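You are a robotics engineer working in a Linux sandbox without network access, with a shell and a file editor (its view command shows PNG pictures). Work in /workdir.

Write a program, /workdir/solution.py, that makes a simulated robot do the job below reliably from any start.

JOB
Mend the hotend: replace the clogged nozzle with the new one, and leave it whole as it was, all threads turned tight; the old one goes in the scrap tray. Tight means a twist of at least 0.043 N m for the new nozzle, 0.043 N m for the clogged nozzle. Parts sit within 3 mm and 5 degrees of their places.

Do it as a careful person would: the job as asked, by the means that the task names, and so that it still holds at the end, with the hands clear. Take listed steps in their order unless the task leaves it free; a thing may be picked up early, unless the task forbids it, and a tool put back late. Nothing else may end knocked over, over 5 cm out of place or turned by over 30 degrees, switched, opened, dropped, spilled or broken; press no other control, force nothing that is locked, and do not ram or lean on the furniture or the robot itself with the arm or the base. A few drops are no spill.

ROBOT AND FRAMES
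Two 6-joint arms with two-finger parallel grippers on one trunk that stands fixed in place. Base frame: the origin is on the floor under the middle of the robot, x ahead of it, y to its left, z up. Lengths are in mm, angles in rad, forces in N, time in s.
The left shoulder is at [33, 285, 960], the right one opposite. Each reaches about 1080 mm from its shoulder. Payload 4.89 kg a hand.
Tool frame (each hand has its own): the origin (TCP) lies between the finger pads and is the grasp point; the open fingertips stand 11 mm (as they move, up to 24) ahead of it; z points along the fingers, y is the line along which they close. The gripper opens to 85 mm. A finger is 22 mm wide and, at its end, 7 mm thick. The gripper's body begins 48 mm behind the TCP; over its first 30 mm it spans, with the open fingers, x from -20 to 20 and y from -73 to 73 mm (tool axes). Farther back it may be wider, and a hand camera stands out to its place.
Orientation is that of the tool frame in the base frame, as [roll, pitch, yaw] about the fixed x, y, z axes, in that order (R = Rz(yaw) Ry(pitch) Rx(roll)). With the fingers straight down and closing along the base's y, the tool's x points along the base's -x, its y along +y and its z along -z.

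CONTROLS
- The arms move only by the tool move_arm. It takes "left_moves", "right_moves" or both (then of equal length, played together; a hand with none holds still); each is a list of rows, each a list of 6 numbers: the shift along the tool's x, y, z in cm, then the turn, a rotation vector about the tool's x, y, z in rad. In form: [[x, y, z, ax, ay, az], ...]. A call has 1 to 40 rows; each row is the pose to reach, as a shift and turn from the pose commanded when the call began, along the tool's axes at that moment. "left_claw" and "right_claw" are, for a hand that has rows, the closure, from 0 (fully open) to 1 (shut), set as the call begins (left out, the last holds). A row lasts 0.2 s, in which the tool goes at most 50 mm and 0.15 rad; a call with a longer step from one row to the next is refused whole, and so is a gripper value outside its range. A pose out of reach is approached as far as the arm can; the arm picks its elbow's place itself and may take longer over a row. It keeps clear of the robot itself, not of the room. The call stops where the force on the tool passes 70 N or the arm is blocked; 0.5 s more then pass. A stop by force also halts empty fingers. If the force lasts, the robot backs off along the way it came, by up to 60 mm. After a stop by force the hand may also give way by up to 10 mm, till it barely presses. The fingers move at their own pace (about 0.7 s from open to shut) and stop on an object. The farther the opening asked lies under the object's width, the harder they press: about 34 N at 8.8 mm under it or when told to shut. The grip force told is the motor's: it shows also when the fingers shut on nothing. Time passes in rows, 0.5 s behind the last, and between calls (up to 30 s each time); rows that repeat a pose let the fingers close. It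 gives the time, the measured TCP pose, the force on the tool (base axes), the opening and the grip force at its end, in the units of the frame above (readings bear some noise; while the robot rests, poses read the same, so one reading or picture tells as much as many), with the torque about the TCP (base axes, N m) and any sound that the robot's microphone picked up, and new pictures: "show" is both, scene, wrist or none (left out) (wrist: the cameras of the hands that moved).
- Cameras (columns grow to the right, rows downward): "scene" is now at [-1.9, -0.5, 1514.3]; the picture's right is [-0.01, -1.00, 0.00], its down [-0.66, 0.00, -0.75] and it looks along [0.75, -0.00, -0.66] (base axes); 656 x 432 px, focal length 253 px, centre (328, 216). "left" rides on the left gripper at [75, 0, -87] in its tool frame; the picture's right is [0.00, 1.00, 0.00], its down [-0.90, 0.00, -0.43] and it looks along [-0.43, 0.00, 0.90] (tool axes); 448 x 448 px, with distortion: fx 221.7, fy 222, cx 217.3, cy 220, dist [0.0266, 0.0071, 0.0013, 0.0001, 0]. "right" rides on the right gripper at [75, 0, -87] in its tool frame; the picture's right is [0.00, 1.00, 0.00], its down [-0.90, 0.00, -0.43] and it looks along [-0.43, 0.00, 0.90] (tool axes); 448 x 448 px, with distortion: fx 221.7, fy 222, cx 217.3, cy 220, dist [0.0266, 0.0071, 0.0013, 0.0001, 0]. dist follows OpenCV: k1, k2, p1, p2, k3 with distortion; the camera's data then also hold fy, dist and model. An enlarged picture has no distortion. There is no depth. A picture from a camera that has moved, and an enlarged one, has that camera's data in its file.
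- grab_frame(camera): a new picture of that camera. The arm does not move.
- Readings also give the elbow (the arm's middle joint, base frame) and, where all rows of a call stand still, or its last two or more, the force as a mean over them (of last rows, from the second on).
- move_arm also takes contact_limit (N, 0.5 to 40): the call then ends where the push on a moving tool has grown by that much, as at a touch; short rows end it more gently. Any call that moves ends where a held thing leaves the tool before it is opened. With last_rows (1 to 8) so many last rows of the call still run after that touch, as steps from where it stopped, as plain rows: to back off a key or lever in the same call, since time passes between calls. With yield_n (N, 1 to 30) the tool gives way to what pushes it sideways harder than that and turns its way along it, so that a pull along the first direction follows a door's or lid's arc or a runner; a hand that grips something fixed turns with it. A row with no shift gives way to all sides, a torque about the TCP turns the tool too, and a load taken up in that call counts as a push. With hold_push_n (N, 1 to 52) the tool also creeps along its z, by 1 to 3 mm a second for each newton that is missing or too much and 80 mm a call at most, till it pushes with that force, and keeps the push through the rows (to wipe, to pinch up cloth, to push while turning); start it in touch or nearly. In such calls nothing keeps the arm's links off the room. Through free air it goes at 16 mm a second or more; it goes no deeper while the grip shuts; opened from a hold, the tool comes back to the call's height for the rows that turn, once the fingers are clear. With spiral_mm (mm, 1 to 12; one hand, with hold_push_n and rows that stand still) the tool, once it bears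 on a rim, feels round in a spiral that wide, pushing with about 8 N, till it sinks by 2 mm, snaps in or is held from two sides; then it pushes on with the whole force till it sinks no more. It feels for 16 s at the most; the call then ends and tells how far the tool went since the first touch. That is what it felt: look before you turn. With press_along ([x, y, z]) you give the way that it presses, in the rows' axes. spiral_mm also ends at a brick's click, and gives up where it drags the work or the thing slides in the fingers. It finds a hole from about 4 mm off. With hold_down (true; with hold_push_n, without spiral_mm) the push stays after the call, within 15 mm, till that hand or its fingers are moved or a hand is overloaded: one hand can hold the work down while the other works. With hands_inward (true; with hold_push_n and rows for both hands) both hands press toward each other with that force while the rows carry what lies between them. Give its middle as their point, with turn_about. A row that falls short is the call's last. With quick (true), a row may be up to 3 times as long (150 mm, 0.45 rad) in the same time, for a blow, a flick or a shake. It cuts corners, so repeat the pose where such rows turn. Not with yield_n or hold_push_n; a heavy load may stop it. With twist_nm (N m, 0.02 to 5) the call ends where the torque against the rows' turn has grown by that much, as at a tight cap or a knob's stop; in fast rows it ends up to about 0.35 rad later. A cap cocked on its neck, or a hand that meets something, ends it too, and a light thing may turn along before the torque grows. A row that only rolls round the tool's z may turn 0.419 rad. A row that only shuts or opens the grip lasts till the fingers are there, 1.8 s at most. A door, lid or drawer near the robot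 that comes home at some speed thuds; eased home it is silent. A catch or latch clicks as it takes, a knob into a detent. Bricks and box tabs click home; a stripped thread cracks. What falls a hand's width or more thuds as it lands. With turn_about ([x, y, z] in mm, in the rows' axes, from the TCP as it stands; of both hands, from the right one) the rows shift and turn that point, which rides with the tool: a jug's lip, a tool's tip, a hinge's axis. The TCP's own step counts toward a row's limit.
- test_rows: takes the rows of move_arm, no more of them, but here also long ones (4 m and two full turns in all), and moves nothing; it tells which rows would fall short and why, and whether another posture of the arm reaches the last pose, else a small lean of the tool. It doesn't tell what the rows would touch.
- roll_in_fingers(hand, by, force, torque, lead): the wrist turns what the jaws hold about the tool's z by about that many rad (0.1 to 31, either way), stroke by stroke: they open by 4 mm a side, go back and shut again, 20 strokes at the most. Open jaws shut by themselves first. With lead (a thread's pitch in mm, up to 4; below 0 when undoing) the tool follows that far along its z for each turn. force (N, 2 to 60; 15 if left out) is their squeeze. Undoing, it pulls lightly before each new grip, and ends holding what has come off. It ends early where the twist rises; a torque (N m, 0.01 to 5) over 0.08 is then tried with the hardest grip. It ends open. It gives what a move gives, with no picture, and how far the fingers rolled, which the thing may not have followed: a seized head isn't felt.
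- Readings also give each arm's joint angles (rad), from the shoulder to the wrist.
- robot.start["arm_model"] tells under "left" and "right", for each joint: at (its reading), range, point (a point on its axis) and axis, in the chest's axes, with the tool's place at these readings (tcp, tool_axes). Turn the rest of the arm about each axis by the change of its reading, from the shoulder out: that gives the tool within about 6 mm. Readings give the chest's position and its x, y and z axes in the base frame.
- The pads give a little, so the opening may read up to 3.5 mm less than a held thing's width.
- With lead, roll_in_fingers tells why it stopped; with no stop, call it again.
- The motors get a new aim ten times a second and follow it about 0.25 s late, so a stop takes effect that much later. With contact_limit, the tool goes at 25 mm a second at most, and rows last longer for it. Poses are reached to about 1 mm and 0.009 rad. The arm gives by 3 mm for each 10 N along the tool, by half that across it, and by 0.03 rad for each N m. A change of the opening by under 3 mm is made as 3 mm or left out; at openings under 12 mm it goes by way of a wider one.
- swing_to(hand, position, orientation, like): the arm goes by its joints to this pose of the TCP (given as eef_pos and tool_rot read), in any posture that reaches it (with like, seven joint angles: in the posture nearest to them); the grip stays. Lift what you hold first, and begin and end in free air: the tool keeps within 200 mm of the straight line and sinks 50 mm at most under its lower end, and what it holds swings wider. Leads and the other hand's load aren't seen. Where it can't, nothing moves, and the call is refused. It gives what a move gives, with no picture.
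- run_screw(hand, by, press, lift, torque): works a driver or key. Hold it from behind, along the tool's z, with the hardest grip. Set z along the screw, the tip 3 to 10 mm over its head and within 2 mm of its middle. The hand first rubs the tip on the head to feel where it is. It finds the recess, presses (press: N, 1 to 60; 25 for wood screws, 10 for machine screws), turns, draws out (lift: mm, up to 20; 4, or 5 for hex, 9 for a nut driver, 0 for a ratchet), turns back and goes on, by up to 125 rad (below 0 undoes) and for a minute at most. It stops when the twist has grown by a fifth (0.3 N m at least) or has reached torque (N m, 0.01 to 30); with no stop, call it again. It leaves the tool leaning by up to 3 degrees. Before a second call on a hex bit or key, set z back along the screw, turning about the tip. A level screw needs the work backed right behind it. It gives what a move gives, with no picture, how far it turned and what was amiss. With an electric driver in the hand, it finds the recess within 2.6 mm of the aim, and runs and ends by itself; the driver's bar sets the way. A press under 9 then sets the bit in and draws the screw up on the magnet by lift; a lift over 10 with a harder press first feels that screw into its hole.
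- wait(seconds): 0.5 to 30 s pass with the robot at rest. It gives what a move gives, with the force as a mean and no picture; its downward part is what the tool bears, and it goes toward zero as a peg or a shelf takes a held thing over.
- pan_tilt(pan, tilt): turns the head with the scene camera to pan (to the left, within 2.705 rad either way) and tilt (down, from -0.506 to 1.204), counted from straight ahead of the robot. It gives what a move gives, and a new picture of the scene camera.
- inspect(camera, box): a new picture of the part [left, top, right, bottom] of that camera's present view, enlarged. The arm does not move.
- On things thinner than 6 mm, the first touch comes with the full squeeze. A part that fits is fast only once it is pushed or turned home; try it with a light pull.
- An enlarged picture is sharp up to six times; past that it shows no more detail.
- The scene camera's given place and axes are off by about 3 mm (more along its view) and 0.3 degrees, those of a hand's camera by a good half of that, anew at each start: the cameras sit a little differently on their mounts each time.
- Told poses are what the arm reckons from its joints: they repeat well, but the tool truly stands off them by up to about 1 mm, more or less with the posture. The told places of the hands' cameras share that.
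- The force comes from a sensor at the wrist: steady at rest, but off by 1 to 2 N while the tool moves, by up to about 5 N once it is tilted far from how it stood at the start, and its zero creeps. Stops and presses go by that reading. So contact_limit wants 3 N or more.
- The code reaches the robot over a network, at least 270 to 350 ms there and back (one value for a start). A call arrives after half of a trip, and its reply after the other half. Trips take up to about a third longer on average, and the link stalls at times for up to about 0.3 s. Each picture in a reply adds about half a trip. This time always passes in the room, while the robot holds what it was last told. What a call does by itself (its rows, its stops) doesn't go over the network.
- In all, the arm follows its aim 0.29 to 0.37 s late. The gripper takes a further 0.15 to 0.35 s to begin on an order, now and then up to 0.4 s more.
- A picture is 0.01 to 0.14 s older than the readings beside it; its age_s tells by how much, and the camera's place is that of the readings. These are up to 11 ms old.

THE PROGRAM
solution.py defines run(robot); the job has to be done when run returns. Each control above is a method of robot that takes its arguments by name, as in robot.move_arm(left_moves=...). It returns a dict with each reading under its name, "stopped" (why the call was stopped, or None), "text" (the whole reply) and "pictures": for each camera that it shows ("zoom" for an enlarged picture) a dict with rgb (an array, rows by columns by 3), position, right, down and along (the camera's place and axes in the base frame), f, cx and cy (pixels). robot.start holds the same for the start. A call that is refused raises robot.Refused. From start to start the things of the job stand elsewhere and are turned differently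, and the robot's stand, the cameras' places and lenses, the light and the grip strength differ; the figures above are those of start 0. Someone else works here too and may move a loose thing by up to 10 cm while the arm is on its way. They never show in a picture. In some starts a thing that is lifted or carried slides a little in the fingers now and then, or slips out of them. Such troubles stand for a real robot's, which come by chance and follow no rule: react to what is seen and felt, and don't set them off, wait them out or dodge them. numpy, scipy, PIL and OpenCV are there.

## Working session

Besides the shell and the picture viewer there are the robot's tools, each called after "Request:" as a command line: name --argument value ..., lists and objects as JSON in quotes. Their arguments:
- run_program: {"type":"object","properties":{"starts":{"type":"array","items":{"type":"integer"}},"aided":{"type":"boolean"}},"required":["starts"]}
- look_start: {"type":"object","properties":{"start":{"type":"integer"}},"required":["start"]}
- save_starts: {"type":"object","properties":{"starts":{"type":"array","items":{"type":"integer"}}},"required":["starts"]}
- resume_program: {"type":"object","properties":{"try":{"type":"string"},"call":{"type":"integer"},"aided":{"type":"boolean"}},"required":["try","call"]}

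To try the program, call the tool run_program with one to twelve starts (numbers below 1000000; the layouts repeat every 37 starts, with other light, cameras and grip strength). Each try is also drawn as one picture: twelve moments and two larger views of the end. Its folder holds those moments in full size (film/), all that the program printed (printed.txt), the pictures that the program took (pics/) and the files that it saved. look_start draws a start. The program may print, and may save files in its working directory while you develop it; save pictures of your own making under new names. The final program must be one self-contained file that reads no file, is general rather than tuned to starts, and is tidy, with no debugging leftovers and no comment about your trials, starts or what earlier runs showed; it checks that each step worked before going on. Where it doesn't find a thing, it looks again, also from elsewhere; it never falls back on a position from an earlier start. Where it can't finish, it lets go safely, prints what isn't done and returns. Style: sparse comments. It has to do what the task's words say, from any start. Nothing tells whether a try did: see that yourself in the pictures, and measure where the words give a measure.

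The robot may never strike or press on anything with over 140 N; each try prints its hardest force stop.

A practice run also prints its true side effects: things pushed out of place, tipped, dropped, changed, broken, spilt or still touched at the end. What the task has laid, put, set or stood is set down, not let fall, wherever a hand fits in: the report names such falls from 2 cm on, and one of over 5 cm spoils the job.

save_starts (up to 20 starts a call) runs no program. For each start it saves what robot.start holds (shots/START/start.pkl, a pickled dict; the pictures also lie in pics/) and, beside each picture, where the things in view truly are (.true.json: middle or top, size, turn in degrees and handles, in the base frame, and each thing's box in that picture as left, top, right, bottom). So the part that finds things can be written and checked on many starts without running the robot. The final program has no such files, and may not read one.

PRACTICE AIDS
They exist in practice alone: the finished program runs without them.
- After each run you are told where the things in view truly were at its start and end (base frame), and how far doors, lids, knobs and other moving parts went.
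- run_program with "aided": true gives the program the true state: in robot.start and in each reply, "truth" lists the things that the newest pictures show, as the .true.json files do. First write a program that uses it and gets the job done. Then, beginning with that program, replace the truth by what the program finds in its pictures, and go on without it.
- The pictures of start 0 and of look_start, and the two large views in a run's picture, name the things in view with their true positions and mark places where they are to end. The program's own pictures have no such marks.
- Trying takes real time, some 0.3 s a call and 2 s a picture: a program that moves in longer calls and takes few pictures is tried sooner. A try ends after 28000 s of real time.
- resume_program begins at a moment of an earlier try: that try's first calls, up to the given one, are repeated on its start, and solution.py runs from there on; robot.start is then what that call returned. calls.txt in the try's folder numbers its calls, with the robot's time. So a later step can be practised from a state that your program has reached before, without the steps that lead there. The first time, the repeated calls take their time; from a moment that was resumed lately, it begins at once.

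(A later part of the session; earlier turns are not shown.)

```bash
cd /workdir; sed -n 1,340p src/e_job.py
```

```text
# ---------------------------------------------------------------- the job

PARKED = dict(left=Pose((480, 450, 1020), pointing()), right=Pose((480, -570, 1020), pointing()))
TIGHT = 0.043


class Job:
    def __init__(self, robot):
        self.robot = robot
        self.left, self.right = self.hands = Hand(robot, 'left'), Hand(robot, 'right')
        self.bench = None
        self.scene_error = np.zeros(3)
        self.views = []
        self.loose = dict(new=None, clogged=None)

    # Moving

    def other(self, hand):
        return self.left if hand is self.right else self.right

    def obstacles(self, hand, **options):
        other = self.other(hand)
        room = self.bench.obstacles(**options) if self.bench else Boxes()
        return room + Boxes((other.pose, other.limits()))

    def move(self, hand, rows, opening=None, **options):
        if hand.follow(rows, opening, **options):
            raise Trouble(f'the {hand.side} arm stopped: {hand.stopped}')
        if hand.load and not hand.holds():
            raise Trouble(f'the {hand.side} hand has lost what it held')

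    def shift(self, hand, shift, step=6.0):
        self.move(hand, hand.pose.steps(hand.pose + shift, step, 0.1))

    def travel(self, hand, goal, opening=None):
        rows = route(hand, self.obstacles(hand), goal, opening)
        if rows is None:
            raise Trouble(f'no free way for the {hand.side} arm')
        self.move(hand, rows, opening)

    def park(self, hand):
        if hand.pose.apart(PARKED[hand.side])[0] > 10:
            self.travel(hand, PARKED[hand.side])

    def approach(self, hand, goal):
        """Go the last, short way to a pose, stopping at anything that is met."""
        self.move(hand, hand.pose.steps(goal, 4, 0.03) + [goal], contact_limit=7)
        hand.settle(goal)

    def lower(self, hand, goal, slack):
        """Come straight down until something bears, no more than slack over the goal."""
        self.approach(hand, goal + UP * (slack + 3))
        for _ in range(2):
            if hand.touch(goal.p - UP * 7 - hand.pose.p) and hand.pose.p[2] < goal.p[2] + slack:
                return
        raise Trouble('nothing bears where it should')

    def let_go(self, hand):
        """Open the fingers. Gives the pose of what they held."""
        load, hand.load = hand.load, None
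        self.move(hand, [hand.pose + UP * 0.5] * 4, load.release)
        return hand.pose @ load.pose

    def note(self, name, pose):
        if name == 'sock':
            self.bench.sock = pose
        else:
            self.loose[name] = pose

    def holder(self, name):
        return next((hand for hand in self.hands if hand.load and hand.load.name == name), None)

    # Looking

    def picture(self, hand, point, radius, without=''):
        view = hand.picture(point, radius)
        view.screens += self.bench.things(without)
        return view

    def face(self, hand, point, distance, along=-UP, without=''):
        """Bring the hand's camera to see a point from about that distance and direction. Tells whether it could."""
        obstacles, things = self.obstacles(hand), self.bench.things(without)
        opening = None if hand.load or hand.opening > 55 else 60
        out, options = bearing(point - hand.linkage.base), []
        for way, tilt, roll in box(range(-60, 61, 20), range(0, 61, 12), range(-160, 161, 20)) * DEG:
            R = pointing(out + way, tilt, roll)
            miss = np.linalg.norm(R @ hand.mount.R[:, 2] - unit(along))
            for farther in (0, 40, 100):
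                pose = Pose(point - R @ (hand.mount @ (UP * (distance + farther))), R)
                if miss < 0.9 and (q := hand.linkage.joints(pose)) is not None:
                    options.append((miss + 0.08 * abs(q - hand.q).max() + farther / 120, pose))
        free = (pose for _, pose in sorted(options, key=first)
                if not things.hide(pose @ hand.mount.p, point + box((-5, 5), (-5, 5), [2])).any()
                and clearance(obstacles, pose, hand.limits(opening)) > 22)
        for pose in itertools.islice(free, 20):
            if rows := route(hand, obstacles, pose, opening):
                self.move(hand, rows, opening)
                return True
        return False

    def scene(self, picture):
        view = View(picture)
        view.place = view.place + self.scene_error
        return view

    def scene_views(self):
        wide = self.scene(self.robot.grab_frame(camera='scene')['pictures']['scene'])
        window = wide.window(self.bench.hotend.p + X * 20, 200)
        return [wide, self.scene(self.robot.inspect(camera='scene', box=window)['pictures']['zoom'])]

    def overview(self, hand):
        middle = self.bench.hotend.p + (30, 40 * hand.linkage.sign, 0)
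        self.face(hand, middle, 370, (0.15, -0.5 * hand.linkage.sign, -1), 'hotend sock nozzle tray')
        return hand.picture(middle, 330)

    def calibrate(self, hand):
        """Find where the hand's camera truly sits, from the sight of its own open fingers."""
        views = [hand.picture(hand.pose @ (4, side * 44, 3), 18) for side in (1, -1)]
        for view in views:
            view.screens = Boxes((hand.pose, [((-30, 30), y, (-60, 30)) for y in ((50, 80), (-80, -50))]))
        x, share = fit(views, pads(hand.opening), lambda x: hand.pose @ Pose(x, np.eye(3)), (0, 0, 0), (3, 3, 3), 5)
        if share < 0.8:
            return False
        hand.mount_error = hand.mount_error - x
        return True

    def chart(self, views):
        bench = self.bench
        bench.tray = None
        for view in views:
            view.screens += bench.things()
        bench.tray = find_tray(views[1:], bench.hotend.p + X * 50, 270)
        for view in views:
            view.screens += bench.things('hotend sock nozzle')
        bench.carve(views)
        self.views = views[1:]

    def survey(self):
        """Look over the whole table afresh."""
        for hand in self.hands:
            self.park(hand)
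        views = self.scene_views() + [self.overview(self.left)]
        self.park(self.left)
        self.chart(views + [self.overview(self.right)])

    def upright_over(self, point, yaw):
        """The right hand pointing down at a point, turned by yaw or else by half a turn more."""
        for pose in (Pose(point, pointing(yaw)), Pose(point, pointing(yaw + np.pi))):
            if self.right.linkage.joints(pose) is not None:
                return pose
        raise Trouble('it is out of reach')

    def find_bench(self):
        for hand in self.hands:
            self.travel(hand, PARKED[hand.side], WIDEST)
        for pan, tilt in ((0, 0.74), (-0.5, 0.74), (0.5, 0.74), (0, 0.95), (0, 0.55)):
            wide = View(self.robot.pan_tilt(pan=pan, tilt=tilt)['pictures']['scene'])
            if hotend := find_hotend(wide):
                break
        else:
            raise Trouble('the hotend is not in sight')
        sight = hotend.p - wide.place.p
        self.robot.pan_tilt(pan=float(bearing(sight)), tilt=float(np.arctan2(-sight[2], np.hypot(*sight[:2]))))
        self.bench, self.scene_error = Bench(hotend), np.zeros(3)
        bench, views = self.bench, self.scene_views()
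        seen, _ = refine(views[1:], DRESSED, find_hotend(views[1]) or hotend, (10, 10, 0), (0, 0, 0.3), 8)
        bench.hotend, bench.sock = seen, seen + UP * SOCK_SEAT
        bench.carve(views)
        overviews = []
        for hand in self.hands:
            view, before = self.overview(hand), hand.mount_error
            view_tool = hand.pose
            if not self.calibrate(hand):
                self.face(hand, bench.spots(seen.p)[0], 240)
                if not self.calibrate(hand):
                    raise Trouble(f'the {hand.side} camera does not show the fingers')
            view.place = view.place + view_tool.R @ (hand.mount_error - before)
            overviews.append(view)
            if hand is self.left:
                self.park(hand)
        bench.carve(views + overviews)
        nearer, _ = refine(overviews[-1:], DRESSED, seen, (10, 10, 1), (0, 0, 0.3), 10)
        bench.sock = self.measure_sock(nearer + UP * SOCK_SEAT)
        bench.hotend = bench.sock - UP * SOCK_SEAT
        self.scene_error = bench.hotend.p - seen.p
        for view in views:
            view.place = view.place + self.scene_error
        self.chart(views + overviews)

    def measure_sock(self, sock):
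        """Place the sock on the hotend from close by, from three sides so that the camera's errors cancel."""
        hand, seen = self.right, []
        for yaw in (2.1, -2.1, 0):
            out = bearing(sock.p - hand.linkage.base) if yaw else 0
            self.travel(hand, Pose(sock.p + UP * 58, pointing(out + yaw)), WIDEST)
            sock, share = refine([hand.picture(sock.p, 32)], SOCK, sock, 5, (0, 0, 0.2), 5)
            if share < 0.6:
                raise Trouble('the sock on the hotend is not made out')
            seen.append([*sock.p, bearing(sock.R[:, 0])])
        return upright(np.mean(seen, axis=0))

    def hand_for(self, point):
        hand = self.left if np.linalg.norm((point - self.right.linkage.base)[:2]) > 1000 else self.right
        self.park(self.other(hand))
        return hand

    def sightings(self, last, candidates):
        """Where a loose thing may lie: where it was last, then wherever wider looks show its like."""
        hotend = self.bench.hotend.p
        if last:
            yield last
        around = [hotend + heading(angle) * 110 for angle in (np.pi, 1, -1)]
        for point in ([last.p] if last else []) + [None] + around:
            if point is None:
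                self.survey()
                views = self.views
            else:
                hand = self.hand_for(point)
                self.face(hand, point, 300, (0.1, 0, -1), 'hotend sock nozzle tray')
                views = [self.picture(hand, point, 220, 'sock')]
            tried = []
            for _, guess in sorted((pair for view in views for pair in candidates(view)), key=first, reverse=True):
                fresh = all(guess.apart(other)[0] > 30 for other in tried)
                if fresh and len(tried) < 3 and np.linalg.norm(guess.p - hotend) < 420:
                    tried.append(guess)
                    yield guess

    def nozzle_near(self, hand, kind, guess, radius):
        bench, view = self.bench, self.picture(hand, guess @ (UP * 6), radius)
        found = sorted(nozzle_candidates(view, kind, bench.floor(guess.p)), key=first, reverse=True)
        for pose in [pose for _, pose in found[:4]] + [guess]:
            pose, _ = fit_nozzle(view, kind, pose, bench.floor(pose.p))
            pose, share = fit_nozzle(view, kind, pose, bench.floor(pose.p))
            ring = pose.p + lathe((-COLLAR_RADIUS, 18))
            on_table = bench.in_tray(pose.p) or mean_colour(view, 'table', ring, 0.7) + mean_colour(view, 'teal', ring, 0)
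            if share + 0.3 * on_table > 0.87:
                self.loose[kind] = pose
                return pose
        return None

    def spot_nozzle(self, kind):
        for guess in self.sightings(self.loose[kind], lambda view: nozzle_candidates(view, kind, self.bench.level)):
            hand = self.hand_for(guess.p)
            if self.face(hand, guess.p, 220) and (nozzle := self.nozzle_near(hand, kind, guess, 45)):
                return nozzle
        raise Trouble(f'the {kind} nozzle is not to be found')

    def sock_on_hotend(self):
        """Bring the right hand over the hotend. Gives the pose of the sock there, or None."""
        hand, seat = self.right, self.bench.seat
        self.travel(hand, self.upright_over(seat.p + UP * 66, bearing(seat.R[:, 0])), 45)
        view = hand.picture(seat.p + UP * 4, 35)
        pose, share = max((refine([view], SOCK, seat + UP * z, (1, 1, 4), 0.1) for z in (0, 5, 10)), key=second)
        return None if share < 0.6 else seat if pose.apart(seat)[0] < 3 else pose

    def tumbled_sock(self, sock):
        """How the sock lies, from two looks that show all its sides; with no hole in sight it is upside down."""
        hand, views = self.right, []
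        edge = bearing(sock.R[:, np.argmin(abs(sock.R[2]))])
        for yaw in (45 * DEG, 225 * DEG):
            self.face(hand, sock.p, 190, heading(edge + yaw) - UP, 'sock')
            views.append(self.picture(hand, sock.p, 28, 'sock'))
        _, sock = fit_sock(views, sock.p, self.bench.floor(sock.p))
        poses = [Pose(sock.p, sock.R @ turn(Y, k * np.pi / 2)) for k in range(4)]
        return max(poses, key=lambda pose: 0.65 if pose.R[2, 2] < -0.5 else max(hole_seen(view, pose) for view in views))

    def spot_sock(self):
        bench, hand = self.bench, self.right
        if np.linalg.norm((bench.sock.p - bench.hotend.p)[:2]) < 40 and (sock := self.sock_on_hotend()):
            return sock
        for guess in self.sightings(bench.sock, lambda view: sock_candidates(view, bench.level)):
            if not self.face(hand, guess.p, 180, heading(bearing(guess.p - hand.linkage.base)) / 2 - UP, 'sock'):
                continue
            view = self.picture(hand, guess.p, 45, 'sock')
            share, sock = max(sock_candidates(view, bench.floor(guess.p)), key=first, default=(0, None))
            if share > 0.6:
                if sock.R[:, 0] @ bench.sock.R[:, 0] < 0:
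                    sock = Pose(sock.p, sock.R @ turn(UP, np.pi))
                bench.sock = sock
                return sock if sock.R[2, 2] > 0.9 and hole_seen(view, sock) > 0.8 else self.tumbled_sock(sock)
        raise Trouble('the sock is not to be found')

    def spot_tray(self, hand):
        bench = self.bench
        for _ in range(4):
            if not bench.tray:
                self.survey()
                continue
            last = bench.tray
            self.face(hand, last.p + UP * TRAY_RIM, 280, without='tray')
            bench.tray = find_tray([self.picture(hand, last.p, 190, 'tray')], last.p, 120)
            if bench.tray and bench.tray.apart(last)[0] < 30:
                return
        raise Trouble('the scrap tray is not to be found')

    # Taking and putting down

    def carry(self, hand, places, accept=lambda place: True):
        """Bring the load over the first of the places that the hand can serve. Gives the pose to set it down with."""
        obstacles, load = self.obstacles(hand), hand.load
        for margin, place, rest in itertools.product((10, 4), places, load.rests):
            goal = place @ rest
            if (workable(hand, obstacles, goal, load.release, place.p[2], margin) and accept(place)
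                    and (rows := route(hand, obstacles, goal + UP * 35))):
                self.move(hand, rows)
                return goal
        return None

    def set_down(self, hand, goal):
        if not goal:
            raise Trouble('there is no place to put it down')
        self.lower(hand, goal, 10)
        self.note(hand.load.name, self.let_go(hand))
        self.shift(hand, UP * 45)

    def find_pinch(self, hand, nozzle, choices):
        """The first of the pinches that the hand has room for, and the height on which the pads come down; or None."""
        floor, plate = self.bench.floor(nozzle.p), self.bench.level + PLATE_TOP
        obstacles = self.obstacles(hand, clear_of=nozzle @ box([0], [0], (-6, 6, 20)))
        for margin, level in ((6, floor), (3, floor), (6, plate), (3, plate), (1.2, floor), (1.2, plate)):
            for pinch in choices:
                pose = pinch_pose(pinch, nozzle, level)
                if pose and workable(hand, obstacles, pose, pinch.opening, level, margin):
                    return pinch, level
        return None

    def pinch(self, hand, kind, nozzle, pinch, floor):
        """Take a lying nozzle. Gives its pose in the tool frame, or None if it was not there any more."""
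        self.park(self.other(hand))
        self.travel(hand, pinch_pose(pinch, nozzle, floor) + UP * 38, max(pinch.opening, 40))
        hidden = self.bench.things().hide(hand.pose @ hand.mount.p, nozzle @ box([0], [0], (-6, 0, 6))).any()
        seen = nozzle if hidden else self.nozzle_near(hand, kind, nozzle, 32)
        if not seen or abs((seen @ [(0, 0, 0), (0, 0, 20)] - nozzle @ [(0, 0, 0), (0, 0, 20)])[:, :2]).max() > 5:
            return None
        goal = pinch_pose(pinch, seen, floor) or pinch_pose(pinch, nozzle, floor)
        hand.grip(pinch.opening)
        self.lower(hand, goal - UP, 4.5)
        hand.line(hand.pose + UP)
        hand.grip(0)
        if not hand.holds():
```

```bash
cd /workdir; sed -n 341,660p src/e_job.py; cat src/dev.py src/faults.py
```

```text
            raise Trouble(f'the {kind} nozzle was not taken')
        held = hand.pose.inverse() @ seen
        rest = Pose([*seen.p[:2], min(floor, self.bench.floor(seen.p))], turn(UP, bearing(seen.R[:, 2]))).inverse() @ hand.pose
        hand.load = nozzle_load(kind, held, pinch.opening, [] if stands(seen) else [rest])
        self.shift(hand, UP * 40)
        return held

    def take_any_way(self, kind, nozzle):
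        """Take a lying nozzle with whichever hand and pinch there is room for."""
        for hand in (self.right, self.left):
            if plan := self.find_pinch(hand, nozzle, FOR_CARRYING):
                return self.pinch(hand, kind, nozzle, *plan)
        raise Trouble(f'the fingers have no room at the {kind} nozzle')

    def lay_out(self, hand):
        """Lay a held nozzle on the open table, if possible so that it can be taken for insertion."""
        bench = self.bench
        spots = bench.spots(bench.hotend.p + (-100, -30 if hand is self.right else 60, 0), [bench.sock.p])
        out = bearing(bench.hotend.p - self.right.linkage.base)

        def handy(place):
            return all(self.find_pinch(self.right, lying([*place @ (UP * COLLAR_RADIUS), bearing(place.R[:, 0]) + a, 0]),
                                       FOR_INSERTION[:1]) for a in (-0.2, 0.2))

        goal = (self.carry(hand, [upright([*spot, out + a * DEG]) for spot in spots for a in (-40, 40, -65, 65)], handy)
                or self.carry(hand, [upright([*spot, a * DEG]) for spot in spots for a in range(0, 360, 20)]))
        self.set_down(hand, goal)

    def lift_sock(self):
        bench, hand = self.bench, self.right
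        sock = bench.sock = self.spot_sock()
        floor = sock.p[2] - resting_sock(sock.R).p[2]
        obstacles = self.obstacles(hand, without='sock', clear_of=sock @ box((-8, 8), (-8, 8), [0]))
        for (margin, gap), (tool, width, rest) in itertools.product(((4, 18), (1.5, 9)), sock_grips(sock)):
            if workable(hand, obstacles, tool, width + gap, floor, margin):
                break
        else:
            raise Trouble('the fingers have no room at the sock')
        self.travel(hand, tool + UP * 42, width + gap)
        self.approach(hand, tool)
        if hand.grip(width - 6) > width + 3 or not hand.holds():
            raise Trouble('the sock was not taken')
        held = hand.pose.inverse() @ sock
        hand.load, bench.sock = Load('sock', held, bounds(held @ box(*SOCK_LIMITS[0])), [rest], width + 18), None
        self.shift(hand, UP * 36, 4)

    def put_sock_aside(self):
        bench, hand = self.bench, self.right
        spots = bench.spots(bench.hotend.p + (-100, -110, 0), [pose.p for pose in self.loose.values() if pose])
        turns = sorted(range(-150, 181, 30), key=abs)
        self.set_down(hand, self.carry(hand, [upright([*spot, a * DEG]) for spot in spots for a in turns]))

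    # The steps

    def take_sock_off(self):
        found = [pair for view in self.views for pair in nozzle_candidates(view, 'new', self.bench.level)]
        self.loose['new'] = max(found, key=first, default=(0, None))[1]
        if not self.holder('sock'):
            self.lift_sock()
        self.put_sock_aside()

    def grip_collar(self, kind, height):
        """Take the collar of the nozzle that stands in the block, the fingertips that high over the block."""
        hand, hotend = self.right, self.bench.hotend
        goal = self.upright_over(hotend.p + UP * (BLOCK_TOP + height + fingertip(0)), bearing(hotend.R[:, 0]))
        self.travel(hand, goal + UP * 32, 26)
        self.approach(hand, goal)
        width = hand.grip(0)
        if width < 2.5:
            self.bench.seated, self.loose[kind] = False, None
        if not 11 < width < 14.5:
            raise Trouble(f'the {kind} nozzle is not in the block')

    def unscrew(self):
        hand = self.right
        self.grip_collar('clogged', 2.7)
        if 'come off' not in hand.roll(by=-31, force=30, lead=-1):
            raise Trouble('the clogged nozzle does not come off')
        hand.grip(0)
        hand.load = nozzle_load('clogged', Pose(UP * (fingertip(0) - 2), np.eye(3)), 24)
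        self.shift(hand, UP * 36, 4)
        self.bench.seated = False

    def lay_in_tray(self):
        bench, hand = self.bench, self.right
        for _ in range(3):
            if tray := bench.tray:
                out = bearing(tray.p - hand.linkage.base)
                spots = tray @ [(x, y, TRAY_FLOOR) for x, y in ((0, 0), (18, 0), (-18, 0), (0, 10), (0, -10))]
                goal = self.carry(hand, [upright([*spot, out + a * DEG])
                                         for spot in spots for a in (20, -20, 0, 45, -45, 75, -75)])
                seen, share = refine([self.picture(hand, tray.p, 90, 'tray')], TRAY, tray, (3, 3, 0), (0, 0, 0.04))
                if share > 0.55 and seen.apart(tray)[0] < 5:
                    return self.set_down(hand, goal)
            self.spot_tray(hand)
        raise Trouble('the scrap tray is not made out')

    def remove_clogged(self):
        bench = self.bench
        if bench.seated and not self.holder('clogged'):
            self.unscrew()
        bench.seated = False
        for _ in range(6):
            if self.left.load:
                self.lay_out(self.left)
            if self.right.load:
                self.lay_in_tray()
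            nozzle = self.spot_nozzle('clogged')
            if not bench.in_tray(nozzle.p):
                self.spot_tray(self.hand_for(nozzle.p))
            if bench.in_tray(nozzle.p):
                return
            self.take_any_way('clogged', nozzle)
        raise Trouble('the clogged nozzle does not get into the tray')

    def fetch_new(self):
        """Get the new nozzle into the right hand, leaning for insertion. Gives its pose in the tool frame."""
        for _ in range(6):
            if hand := self.holder('new'):
                self.lay_out(hand)
            nozzle = self.spot_nozzle('new')
            if not stands(nozzle) and (plan := self.find_pinch(self.right, nozzle, FOR_INSERTION)):
                if held := self.pinch(self.right, 'new', nozzle, *plan):
                    return held
            else:
                self.take_any_way('new', nozzle)
        raise Trouble('the new nozzle cannot be taken')

    def sight_nozzle(self, held):
        """Measure the held nozzle against the block, from the hand's own camera and from the side."""
        bench, hand = self.bench, self.right
        middle = (hand.pose @ held.p + bench.hotend.p + UP * 50) / 2
        own, side = hand.picture(middle, 40), self.left.picture(middle, 45)
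        side.screens += hand.boxes()
        hotend, _ = refine([own], COLUMN, bench.hotend, 0.7, 0, 2)
        seen, share = refine([side], COLUMN, hotend, 2, 0, 4)
        side.place = side.place + (hotend.p - seen.p)
        pose = hand.pose @ held
        pose, share = refine([own, side], NOZZLES['new'], pose, 3, (0.1, 0.1, 0))
        if share < 0.5:
            raise Trouble('the new nozzle is not seen in the fingers')
        return hotend.p + UP * BLOCK_TOP, hand.pose.inverse() @ pose

    def insert(self):
        bench, hand = self.bench, self.right
        held = self.fetch_new()
        bore = bench.hotend.p + UP * BLOCK_TOP
        way = bearing(bore - hand.linkage.base) + 10 * DEG

        def tube_at(height):
            R = pointing(way, 45 * DEG)
            axis = R @ held.R[:, 2]
            R = Rotation.from_rotvec(np.cross(axis, -UP)).as_matrix() @ R
            return Pose(bore + UP * height - R @ (held @ (UP * TUBE_END)), R)

        self.travel(hand, tube_at(30))
        self.approach(hand, tube_at(12))
        if not self.face(self.left, bore + UP * 10, 190, heading(way - 105 * DEG) - UP * 0.45, 'nozzle'):
            raise Trouble('there is no place to watch the bore from')
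        for _ in range(5):
            bore, held = self.sight_nozzle(held)
            offset, lean = hand.pose.apart(tube_at(12))
            if offset > 3 or lean > 0.06:
                self.approach(hand, tube_at(12))
                continue
            self.approach(hand, tube_at(2.5))
            hand.touch(tube_at(-11.5).p - hand.pose.p, step=2)
            if hand.pose.p[2] < tube_at(-7).p[2]:
                break
            self.approach(hand, tube_at(12))
        else:
            raise Trouble('the new nozzle does not find the bore')
        self.let_go(hand)
        bench.seated, self.loose['new'] = True, None
        self.shift(hand, -hand.pose.R[:, 2] * 45)
        self.park(self.left)

    def nozzle_height(self):
        """How far the new nozzle's collar stands over the block."""
        bench, hand = self.bench, self.right
        guess = Pose(bench.hotend.p + UP * (BLOCK_TOP + COLLAR_HALF + 2), pointing())
        self.face(hand, guess.p, 180, heading(bearing(guess.p - hand.linkage.base)) - UP * 0.7, 'nozzle')
        view = hand.picture(guess.p - UP * 12, 35)
        hotend, _ = refine([view], COLUMN, bench.hotend, 1, 0, 2)
        pose, share = refine([view], NOZZLES['new'][:2], guess + (hotend.p - bench.hotend.p), (0.3, 0.3, 4), 0, 5)
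        if share < 0.4:
            raise Trouble('the new nozzle is not seen in the block')
        return pose.p[2] - COLLAR_HALF - hotend.p[2] - BLOCK_TOP

    def tighten(self):
        hand = self.right
        self.grip_collar('new', 3.7)
        if 'twist' not in hand.roll(by=31, force=20, lead=0.3, torque=0.1):
            raise Trouble('the new nozzle does not come tight')
        hand.grip(0)
        rest = hand.torque[2]
        hand.line(hand.pose @ Pose((0, 0, 0), turn(UP, 0.05)))
        twist = hand.torque[2] - rest
        self.move(hand, [hand.pose] * 3, 26)
        self.shift(hand, UP * 36)
        if twist < TIGHT * 1.5 or self.nozzle_height() > 2:
            raise Trouble('the new nozzle is not home and tight')

    def fit_new(self):
        if not self.bench.seated:
            self.insert()
        self.tighten()

    def sock_in_hand(self):
        """The held sock's pose in the tool frame. It is soft, and no wider than the fingers are open."""
        hand = self.right
        guess = hand.pose @ hand.load.pose
        model = [(SOCK[0][0] * [1, min(hand.opening / SOCK_SIZE[1], 1), 1], 'orange')]
        pose, share = refine([hand.picture(guess.p, 30)], model, guess, (4, 4, 1), 0.05, 6)
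        if share < 0.5:
            raise Trouble('the sock is askew in the fingers')
        return hand.pose.inverse() @ pose

    def push_sock_on(self):
        hand, seat = self.right, self.bench.seat
        goal = self.upright_over(seat.p, bearing(seat.R[:, 0] * hand.load.pose.R[1, 1]))
        self.travel(hand, goal + UP * 58)
        goal = goal - goal.R @ (self.sock_in_hand().p * [1, 0, 1])
        self.approach(hand, goal + UP * 30)
        hand.touch(-UP * 24, step=2)
        for _ in range(3):
            if hand.holds():
                hand.follow([hand.pose] * 12, hold_push_n=25, spiral_mm=4)
            if 'snap' in hand.text or hand.pose.p[2] < goal.p[2] + 2:
                break
        self.let_go(hand)
        self.bench.sock = seat
        self.shift(hand, UP * 43)

    def press_sock(self):
        """Press on the sock's top, a fingertip on either side of the nozzle."""
        hand, seat = self.right, self.bench.seat
        goal = self.upright_over(seat.p + UP * (SOCK_SIZE[2] / 2 + fingertip(12)), bearing(seat.R[:, 0]))
        self.travel(hand, goal + UP * 25, 12)
        self.lower(hand, goal, 5)
        hand.follow([hand.pose] * 12, hold_push_n=30)
        self.shift(hand, UP * 30)

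    def put_sock_on(self):
        hand, seat = self.right, self.bench.seat
        for _ in range(6):
            if hand.load:
                self.put_sock_aside()
            self.lift_sock()
            if min(abs(hand.load.pose.R[1, 1]), -hand.load.pose.R[2, 2]) > 0.99:
                break
        else:
            raise Trouble('the sock cannot be stood upright')
        self.push_sock_on()
        for _ in range(3):
            proud = self.measure_sock(seat).p[2] - seat.p[2] if self.sock_on_hotend() else np.inf
            if proud < 0.6:
                return
            if proud > 4:
                break
            self.press_sock()
        raise Trouble('the sock is not home')

    def recover(self):
        """After a mishap: note what has been lost, and get the hands into free air."""
        bench, reply = self.bench, self.robot.wait(seconds=2)
        for hand in self.hands:
            hand.read(reply)
            if hand.load and not hand.holds():
                name, (x, y, _) = hand.load.name, hand.pose @ hand.load.pose.p
                self.note(name, Pose((x, y, bench.level + COLLAR_RADIUS), hand.pose.R @ hand.load.pose.R))
                hand.load = None
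                if name != 'sock' and np.hypot(*(bench.hotend.p[:2] - (x, y))) < 8:
                    bench.seated = True
            elif hand.holds() and not hand.load:
                hand.grip(hand.opening + 12)
            if clearance(self.obstacles(hand), hand.pose, hand.limits()) < 20:
                hand.line(hand.pose + UP * 40, step=6, contact_limit=12)

    def attempt(self, step, tries=6):
        """Tells whether the step worked out in the end."""
        for n in range(tries):
            try:
                if n:
                    self.recover()
                if n in (2, 4) and self.views:
                    self.survey()
                step()
                return True
            except (Trouble, self.robot.Refused) as trouble:
                print(f'{step.__name__}: {trouble}')
        return False

    def free_hands(self):
        for hand in self.hands:
            if hand.load and hand.load.name == 'sock':
                self.put_sock_aside()
            elif hand.load:
                self.lay_out(hand)
            self.park(hand)

    def run(self):
        steps = [(self.find_bench, 'find the hotend'),
                 (self.take_sock_off, 'take the sock off'),
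                 (self.remove_clogged, 'unscrew the clogged nozzle and lay it in the scrap tray'),
                 (self.fit_new, 'screw the new nozzle in tight'),
                 (self.put_sock_on, 'put the sock back on')]
        while steps and self.attempt(steps[0][0]):
            del steps[0]
        if steps:
            self.recover()
        self.attempt(self.free_hands)
        print('Not done: ' + '; '.join(what for _, what in steps) if steps else 'The hotend is mended.')


def run(robot):
    Job(robot).run()


# ---- dev harness
import os, pickle, sys, time, traceback
np.set_printoptions(precision=1, suppress=True, linewidth=200)
_LOG = open('log.txt', 'w')
def log(*a):
    print(*a, file=_LOG); _LOG.flush()
def _chain(depth=2, n=3):
    who = sys._getframe(depth); chain = []
    while who and len(chain) < n:
        c = who.f_code.co_name
        if c not in ('follow', 'line', 'move', 'run', '_run', 'refine', '<listcomp>', '<genexpr>', 'picture', 'fit_nozzle', '_ff'): chain.append(c)
        if c == 'run': break
        who = who.f_back
    return '<'.join(chain)
class _Spy:
    def __init__(s, robot):
        s._r = robot; s.start = robot.start; s.Refused = robot.Refused; s.n = 0; s.truth = robot.start.get('truth', []); s.cpu = time.process_time()
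    def __getattr__(s, name):
        fn = getattr(s._r, name)
        def call(**k):
            s.n += 1
            cpu = time.process_time() - s.cpu
            r = fn(**k)
            s.cpu = time.process_time()
            if r.get('truth'): s.truth = r['truth']
            side = k.get('hand') or ('left' if 'left_moves' in k else 'right' if 'right_moves' in k else None)
            slow = f'cpu {cpu:.0f}' if cpu > 3 else ''
            if side:
                t = [l[:170] for l in r['text'].split('\n') if not l.startswith(('t:', 'left_', 'right_', 'chest', 'head pan')) and 'joints allow' not in l]
                t = ['TOUCH' if 'changed by as much as was asked' in l else l for l in t]
                log(f"#{s.n} {r['t']:.0f} {side[0].upper()} {_chain()}", np.array(r[side + '_eef_pos']), 'F', np.array(r[side + '_contact_force']), 'tz', r[side + '_torque'][2], 'o', r[side + '_opening'], r[side + '_grasp_force'], t or '', slow)
            else:
                tr = [(t['name'][:6], t['centre']) for t in r.get('truth') or [] if t['name'] in ('new nozzle', 'silicone sock', 'clogged nozzle', 'scrap tray')]
                log(f"#{s.n} {name} {k.get('camera', '')} {_chain()}", tr or '', slow)
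            return r
        return call
_view_init = View.__init__
def _vi(self, picture):
    _view_init(self, picture); self.rgb = picture['rgb']; self.n = _SPY[0].n
View.__init__ = _vi
_fit = fit; _SPY = []; _FITS = []
def fit(views, model, place, start, spread, span=4.0):
    x, share = _fit(views, model, place, start, spread, span)
    pose = place(x); who = _chain(2, 2)
    if share > (0.85 if 'fit_sock' in who else 0.6) or 'candidates' not in who and 'nozzle_near' not in who and 'fit_sock' not in who:
        log('   fit', who, [v.n for v in views], pose.p, 'moved', pose.p - place(np.array(start, float)).p, 'turn', round(pose.apart(place(np.array(start, float)))[1] / DEG, 1), 'share', round(share, 2))
        for v in views:
            if not hasattr(v, 'drawn'): v.drawn = v.rgb.copy()
            for c, _ in model:
                h = cv2.convexHull(v.project(pose @ c).astype(np.float32))
                cv2.polylines(v.drawn, [(h * 16).astype(np.int32)], True, (0, 255, 255) if share > 0.6 else (255, 0, 255), 1, cv2.LINE_AA, 4)
            cv2.imwrite(f'fit_{v.n:03d}.jpg', v.drawn[..., ::-1])
    return x, share
_trouble = Trouble.__init__
def _ti(self, *a):
    _trouble(self, *a); log('!! TROUBLE', a, _chain(2, 4))
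Trouble.__init__ = _ti
_run = run
def run(robot):
    _SPY.append(_Spy(robot))
    try: _run(_SPY[0])
    except Exception:
        log(traceback.format_exc()); print(traceback.format_exc()[-300:])
# ---- fault injection (practice only)
_FAULTS = ['carry<put_sock_aside', 'carry<lay_in_tray', 'travel<insert', 'travel<push_sock_on']
_follow = Hand.follow
def _ff(self, poses, opening=None, **o):
    who = _chain(2, 6)
    for key in _FAULTS:
        if key in who and self.load and len(poses) > 4:
            _FAULTS.remove(key)
            rng = np.random.default_rng(int(abs(self.robot.start['right_eef_pos'][0] * 10)) + len(_FAULTS))
            k = int((len(poses) - 3) * rng.uniform(0.0, 1)) + 1
            if _follow(self, poses[:k]): return self.stopped
            log('!! FAULT', key, self.pose.p)
            _follow(self, poses[k:k + 4], max(self.opening + 20, 45 if self.load.name == 'sock' else 0)); _follow(self, [self.pose] * 3, 21 if self.load.name == 'sock' else 0)
            self.stopped = 'INJECTED'
            return self.stopped
    return _follow(self, poses, opening, **o)
Hand.follow = _ff
```

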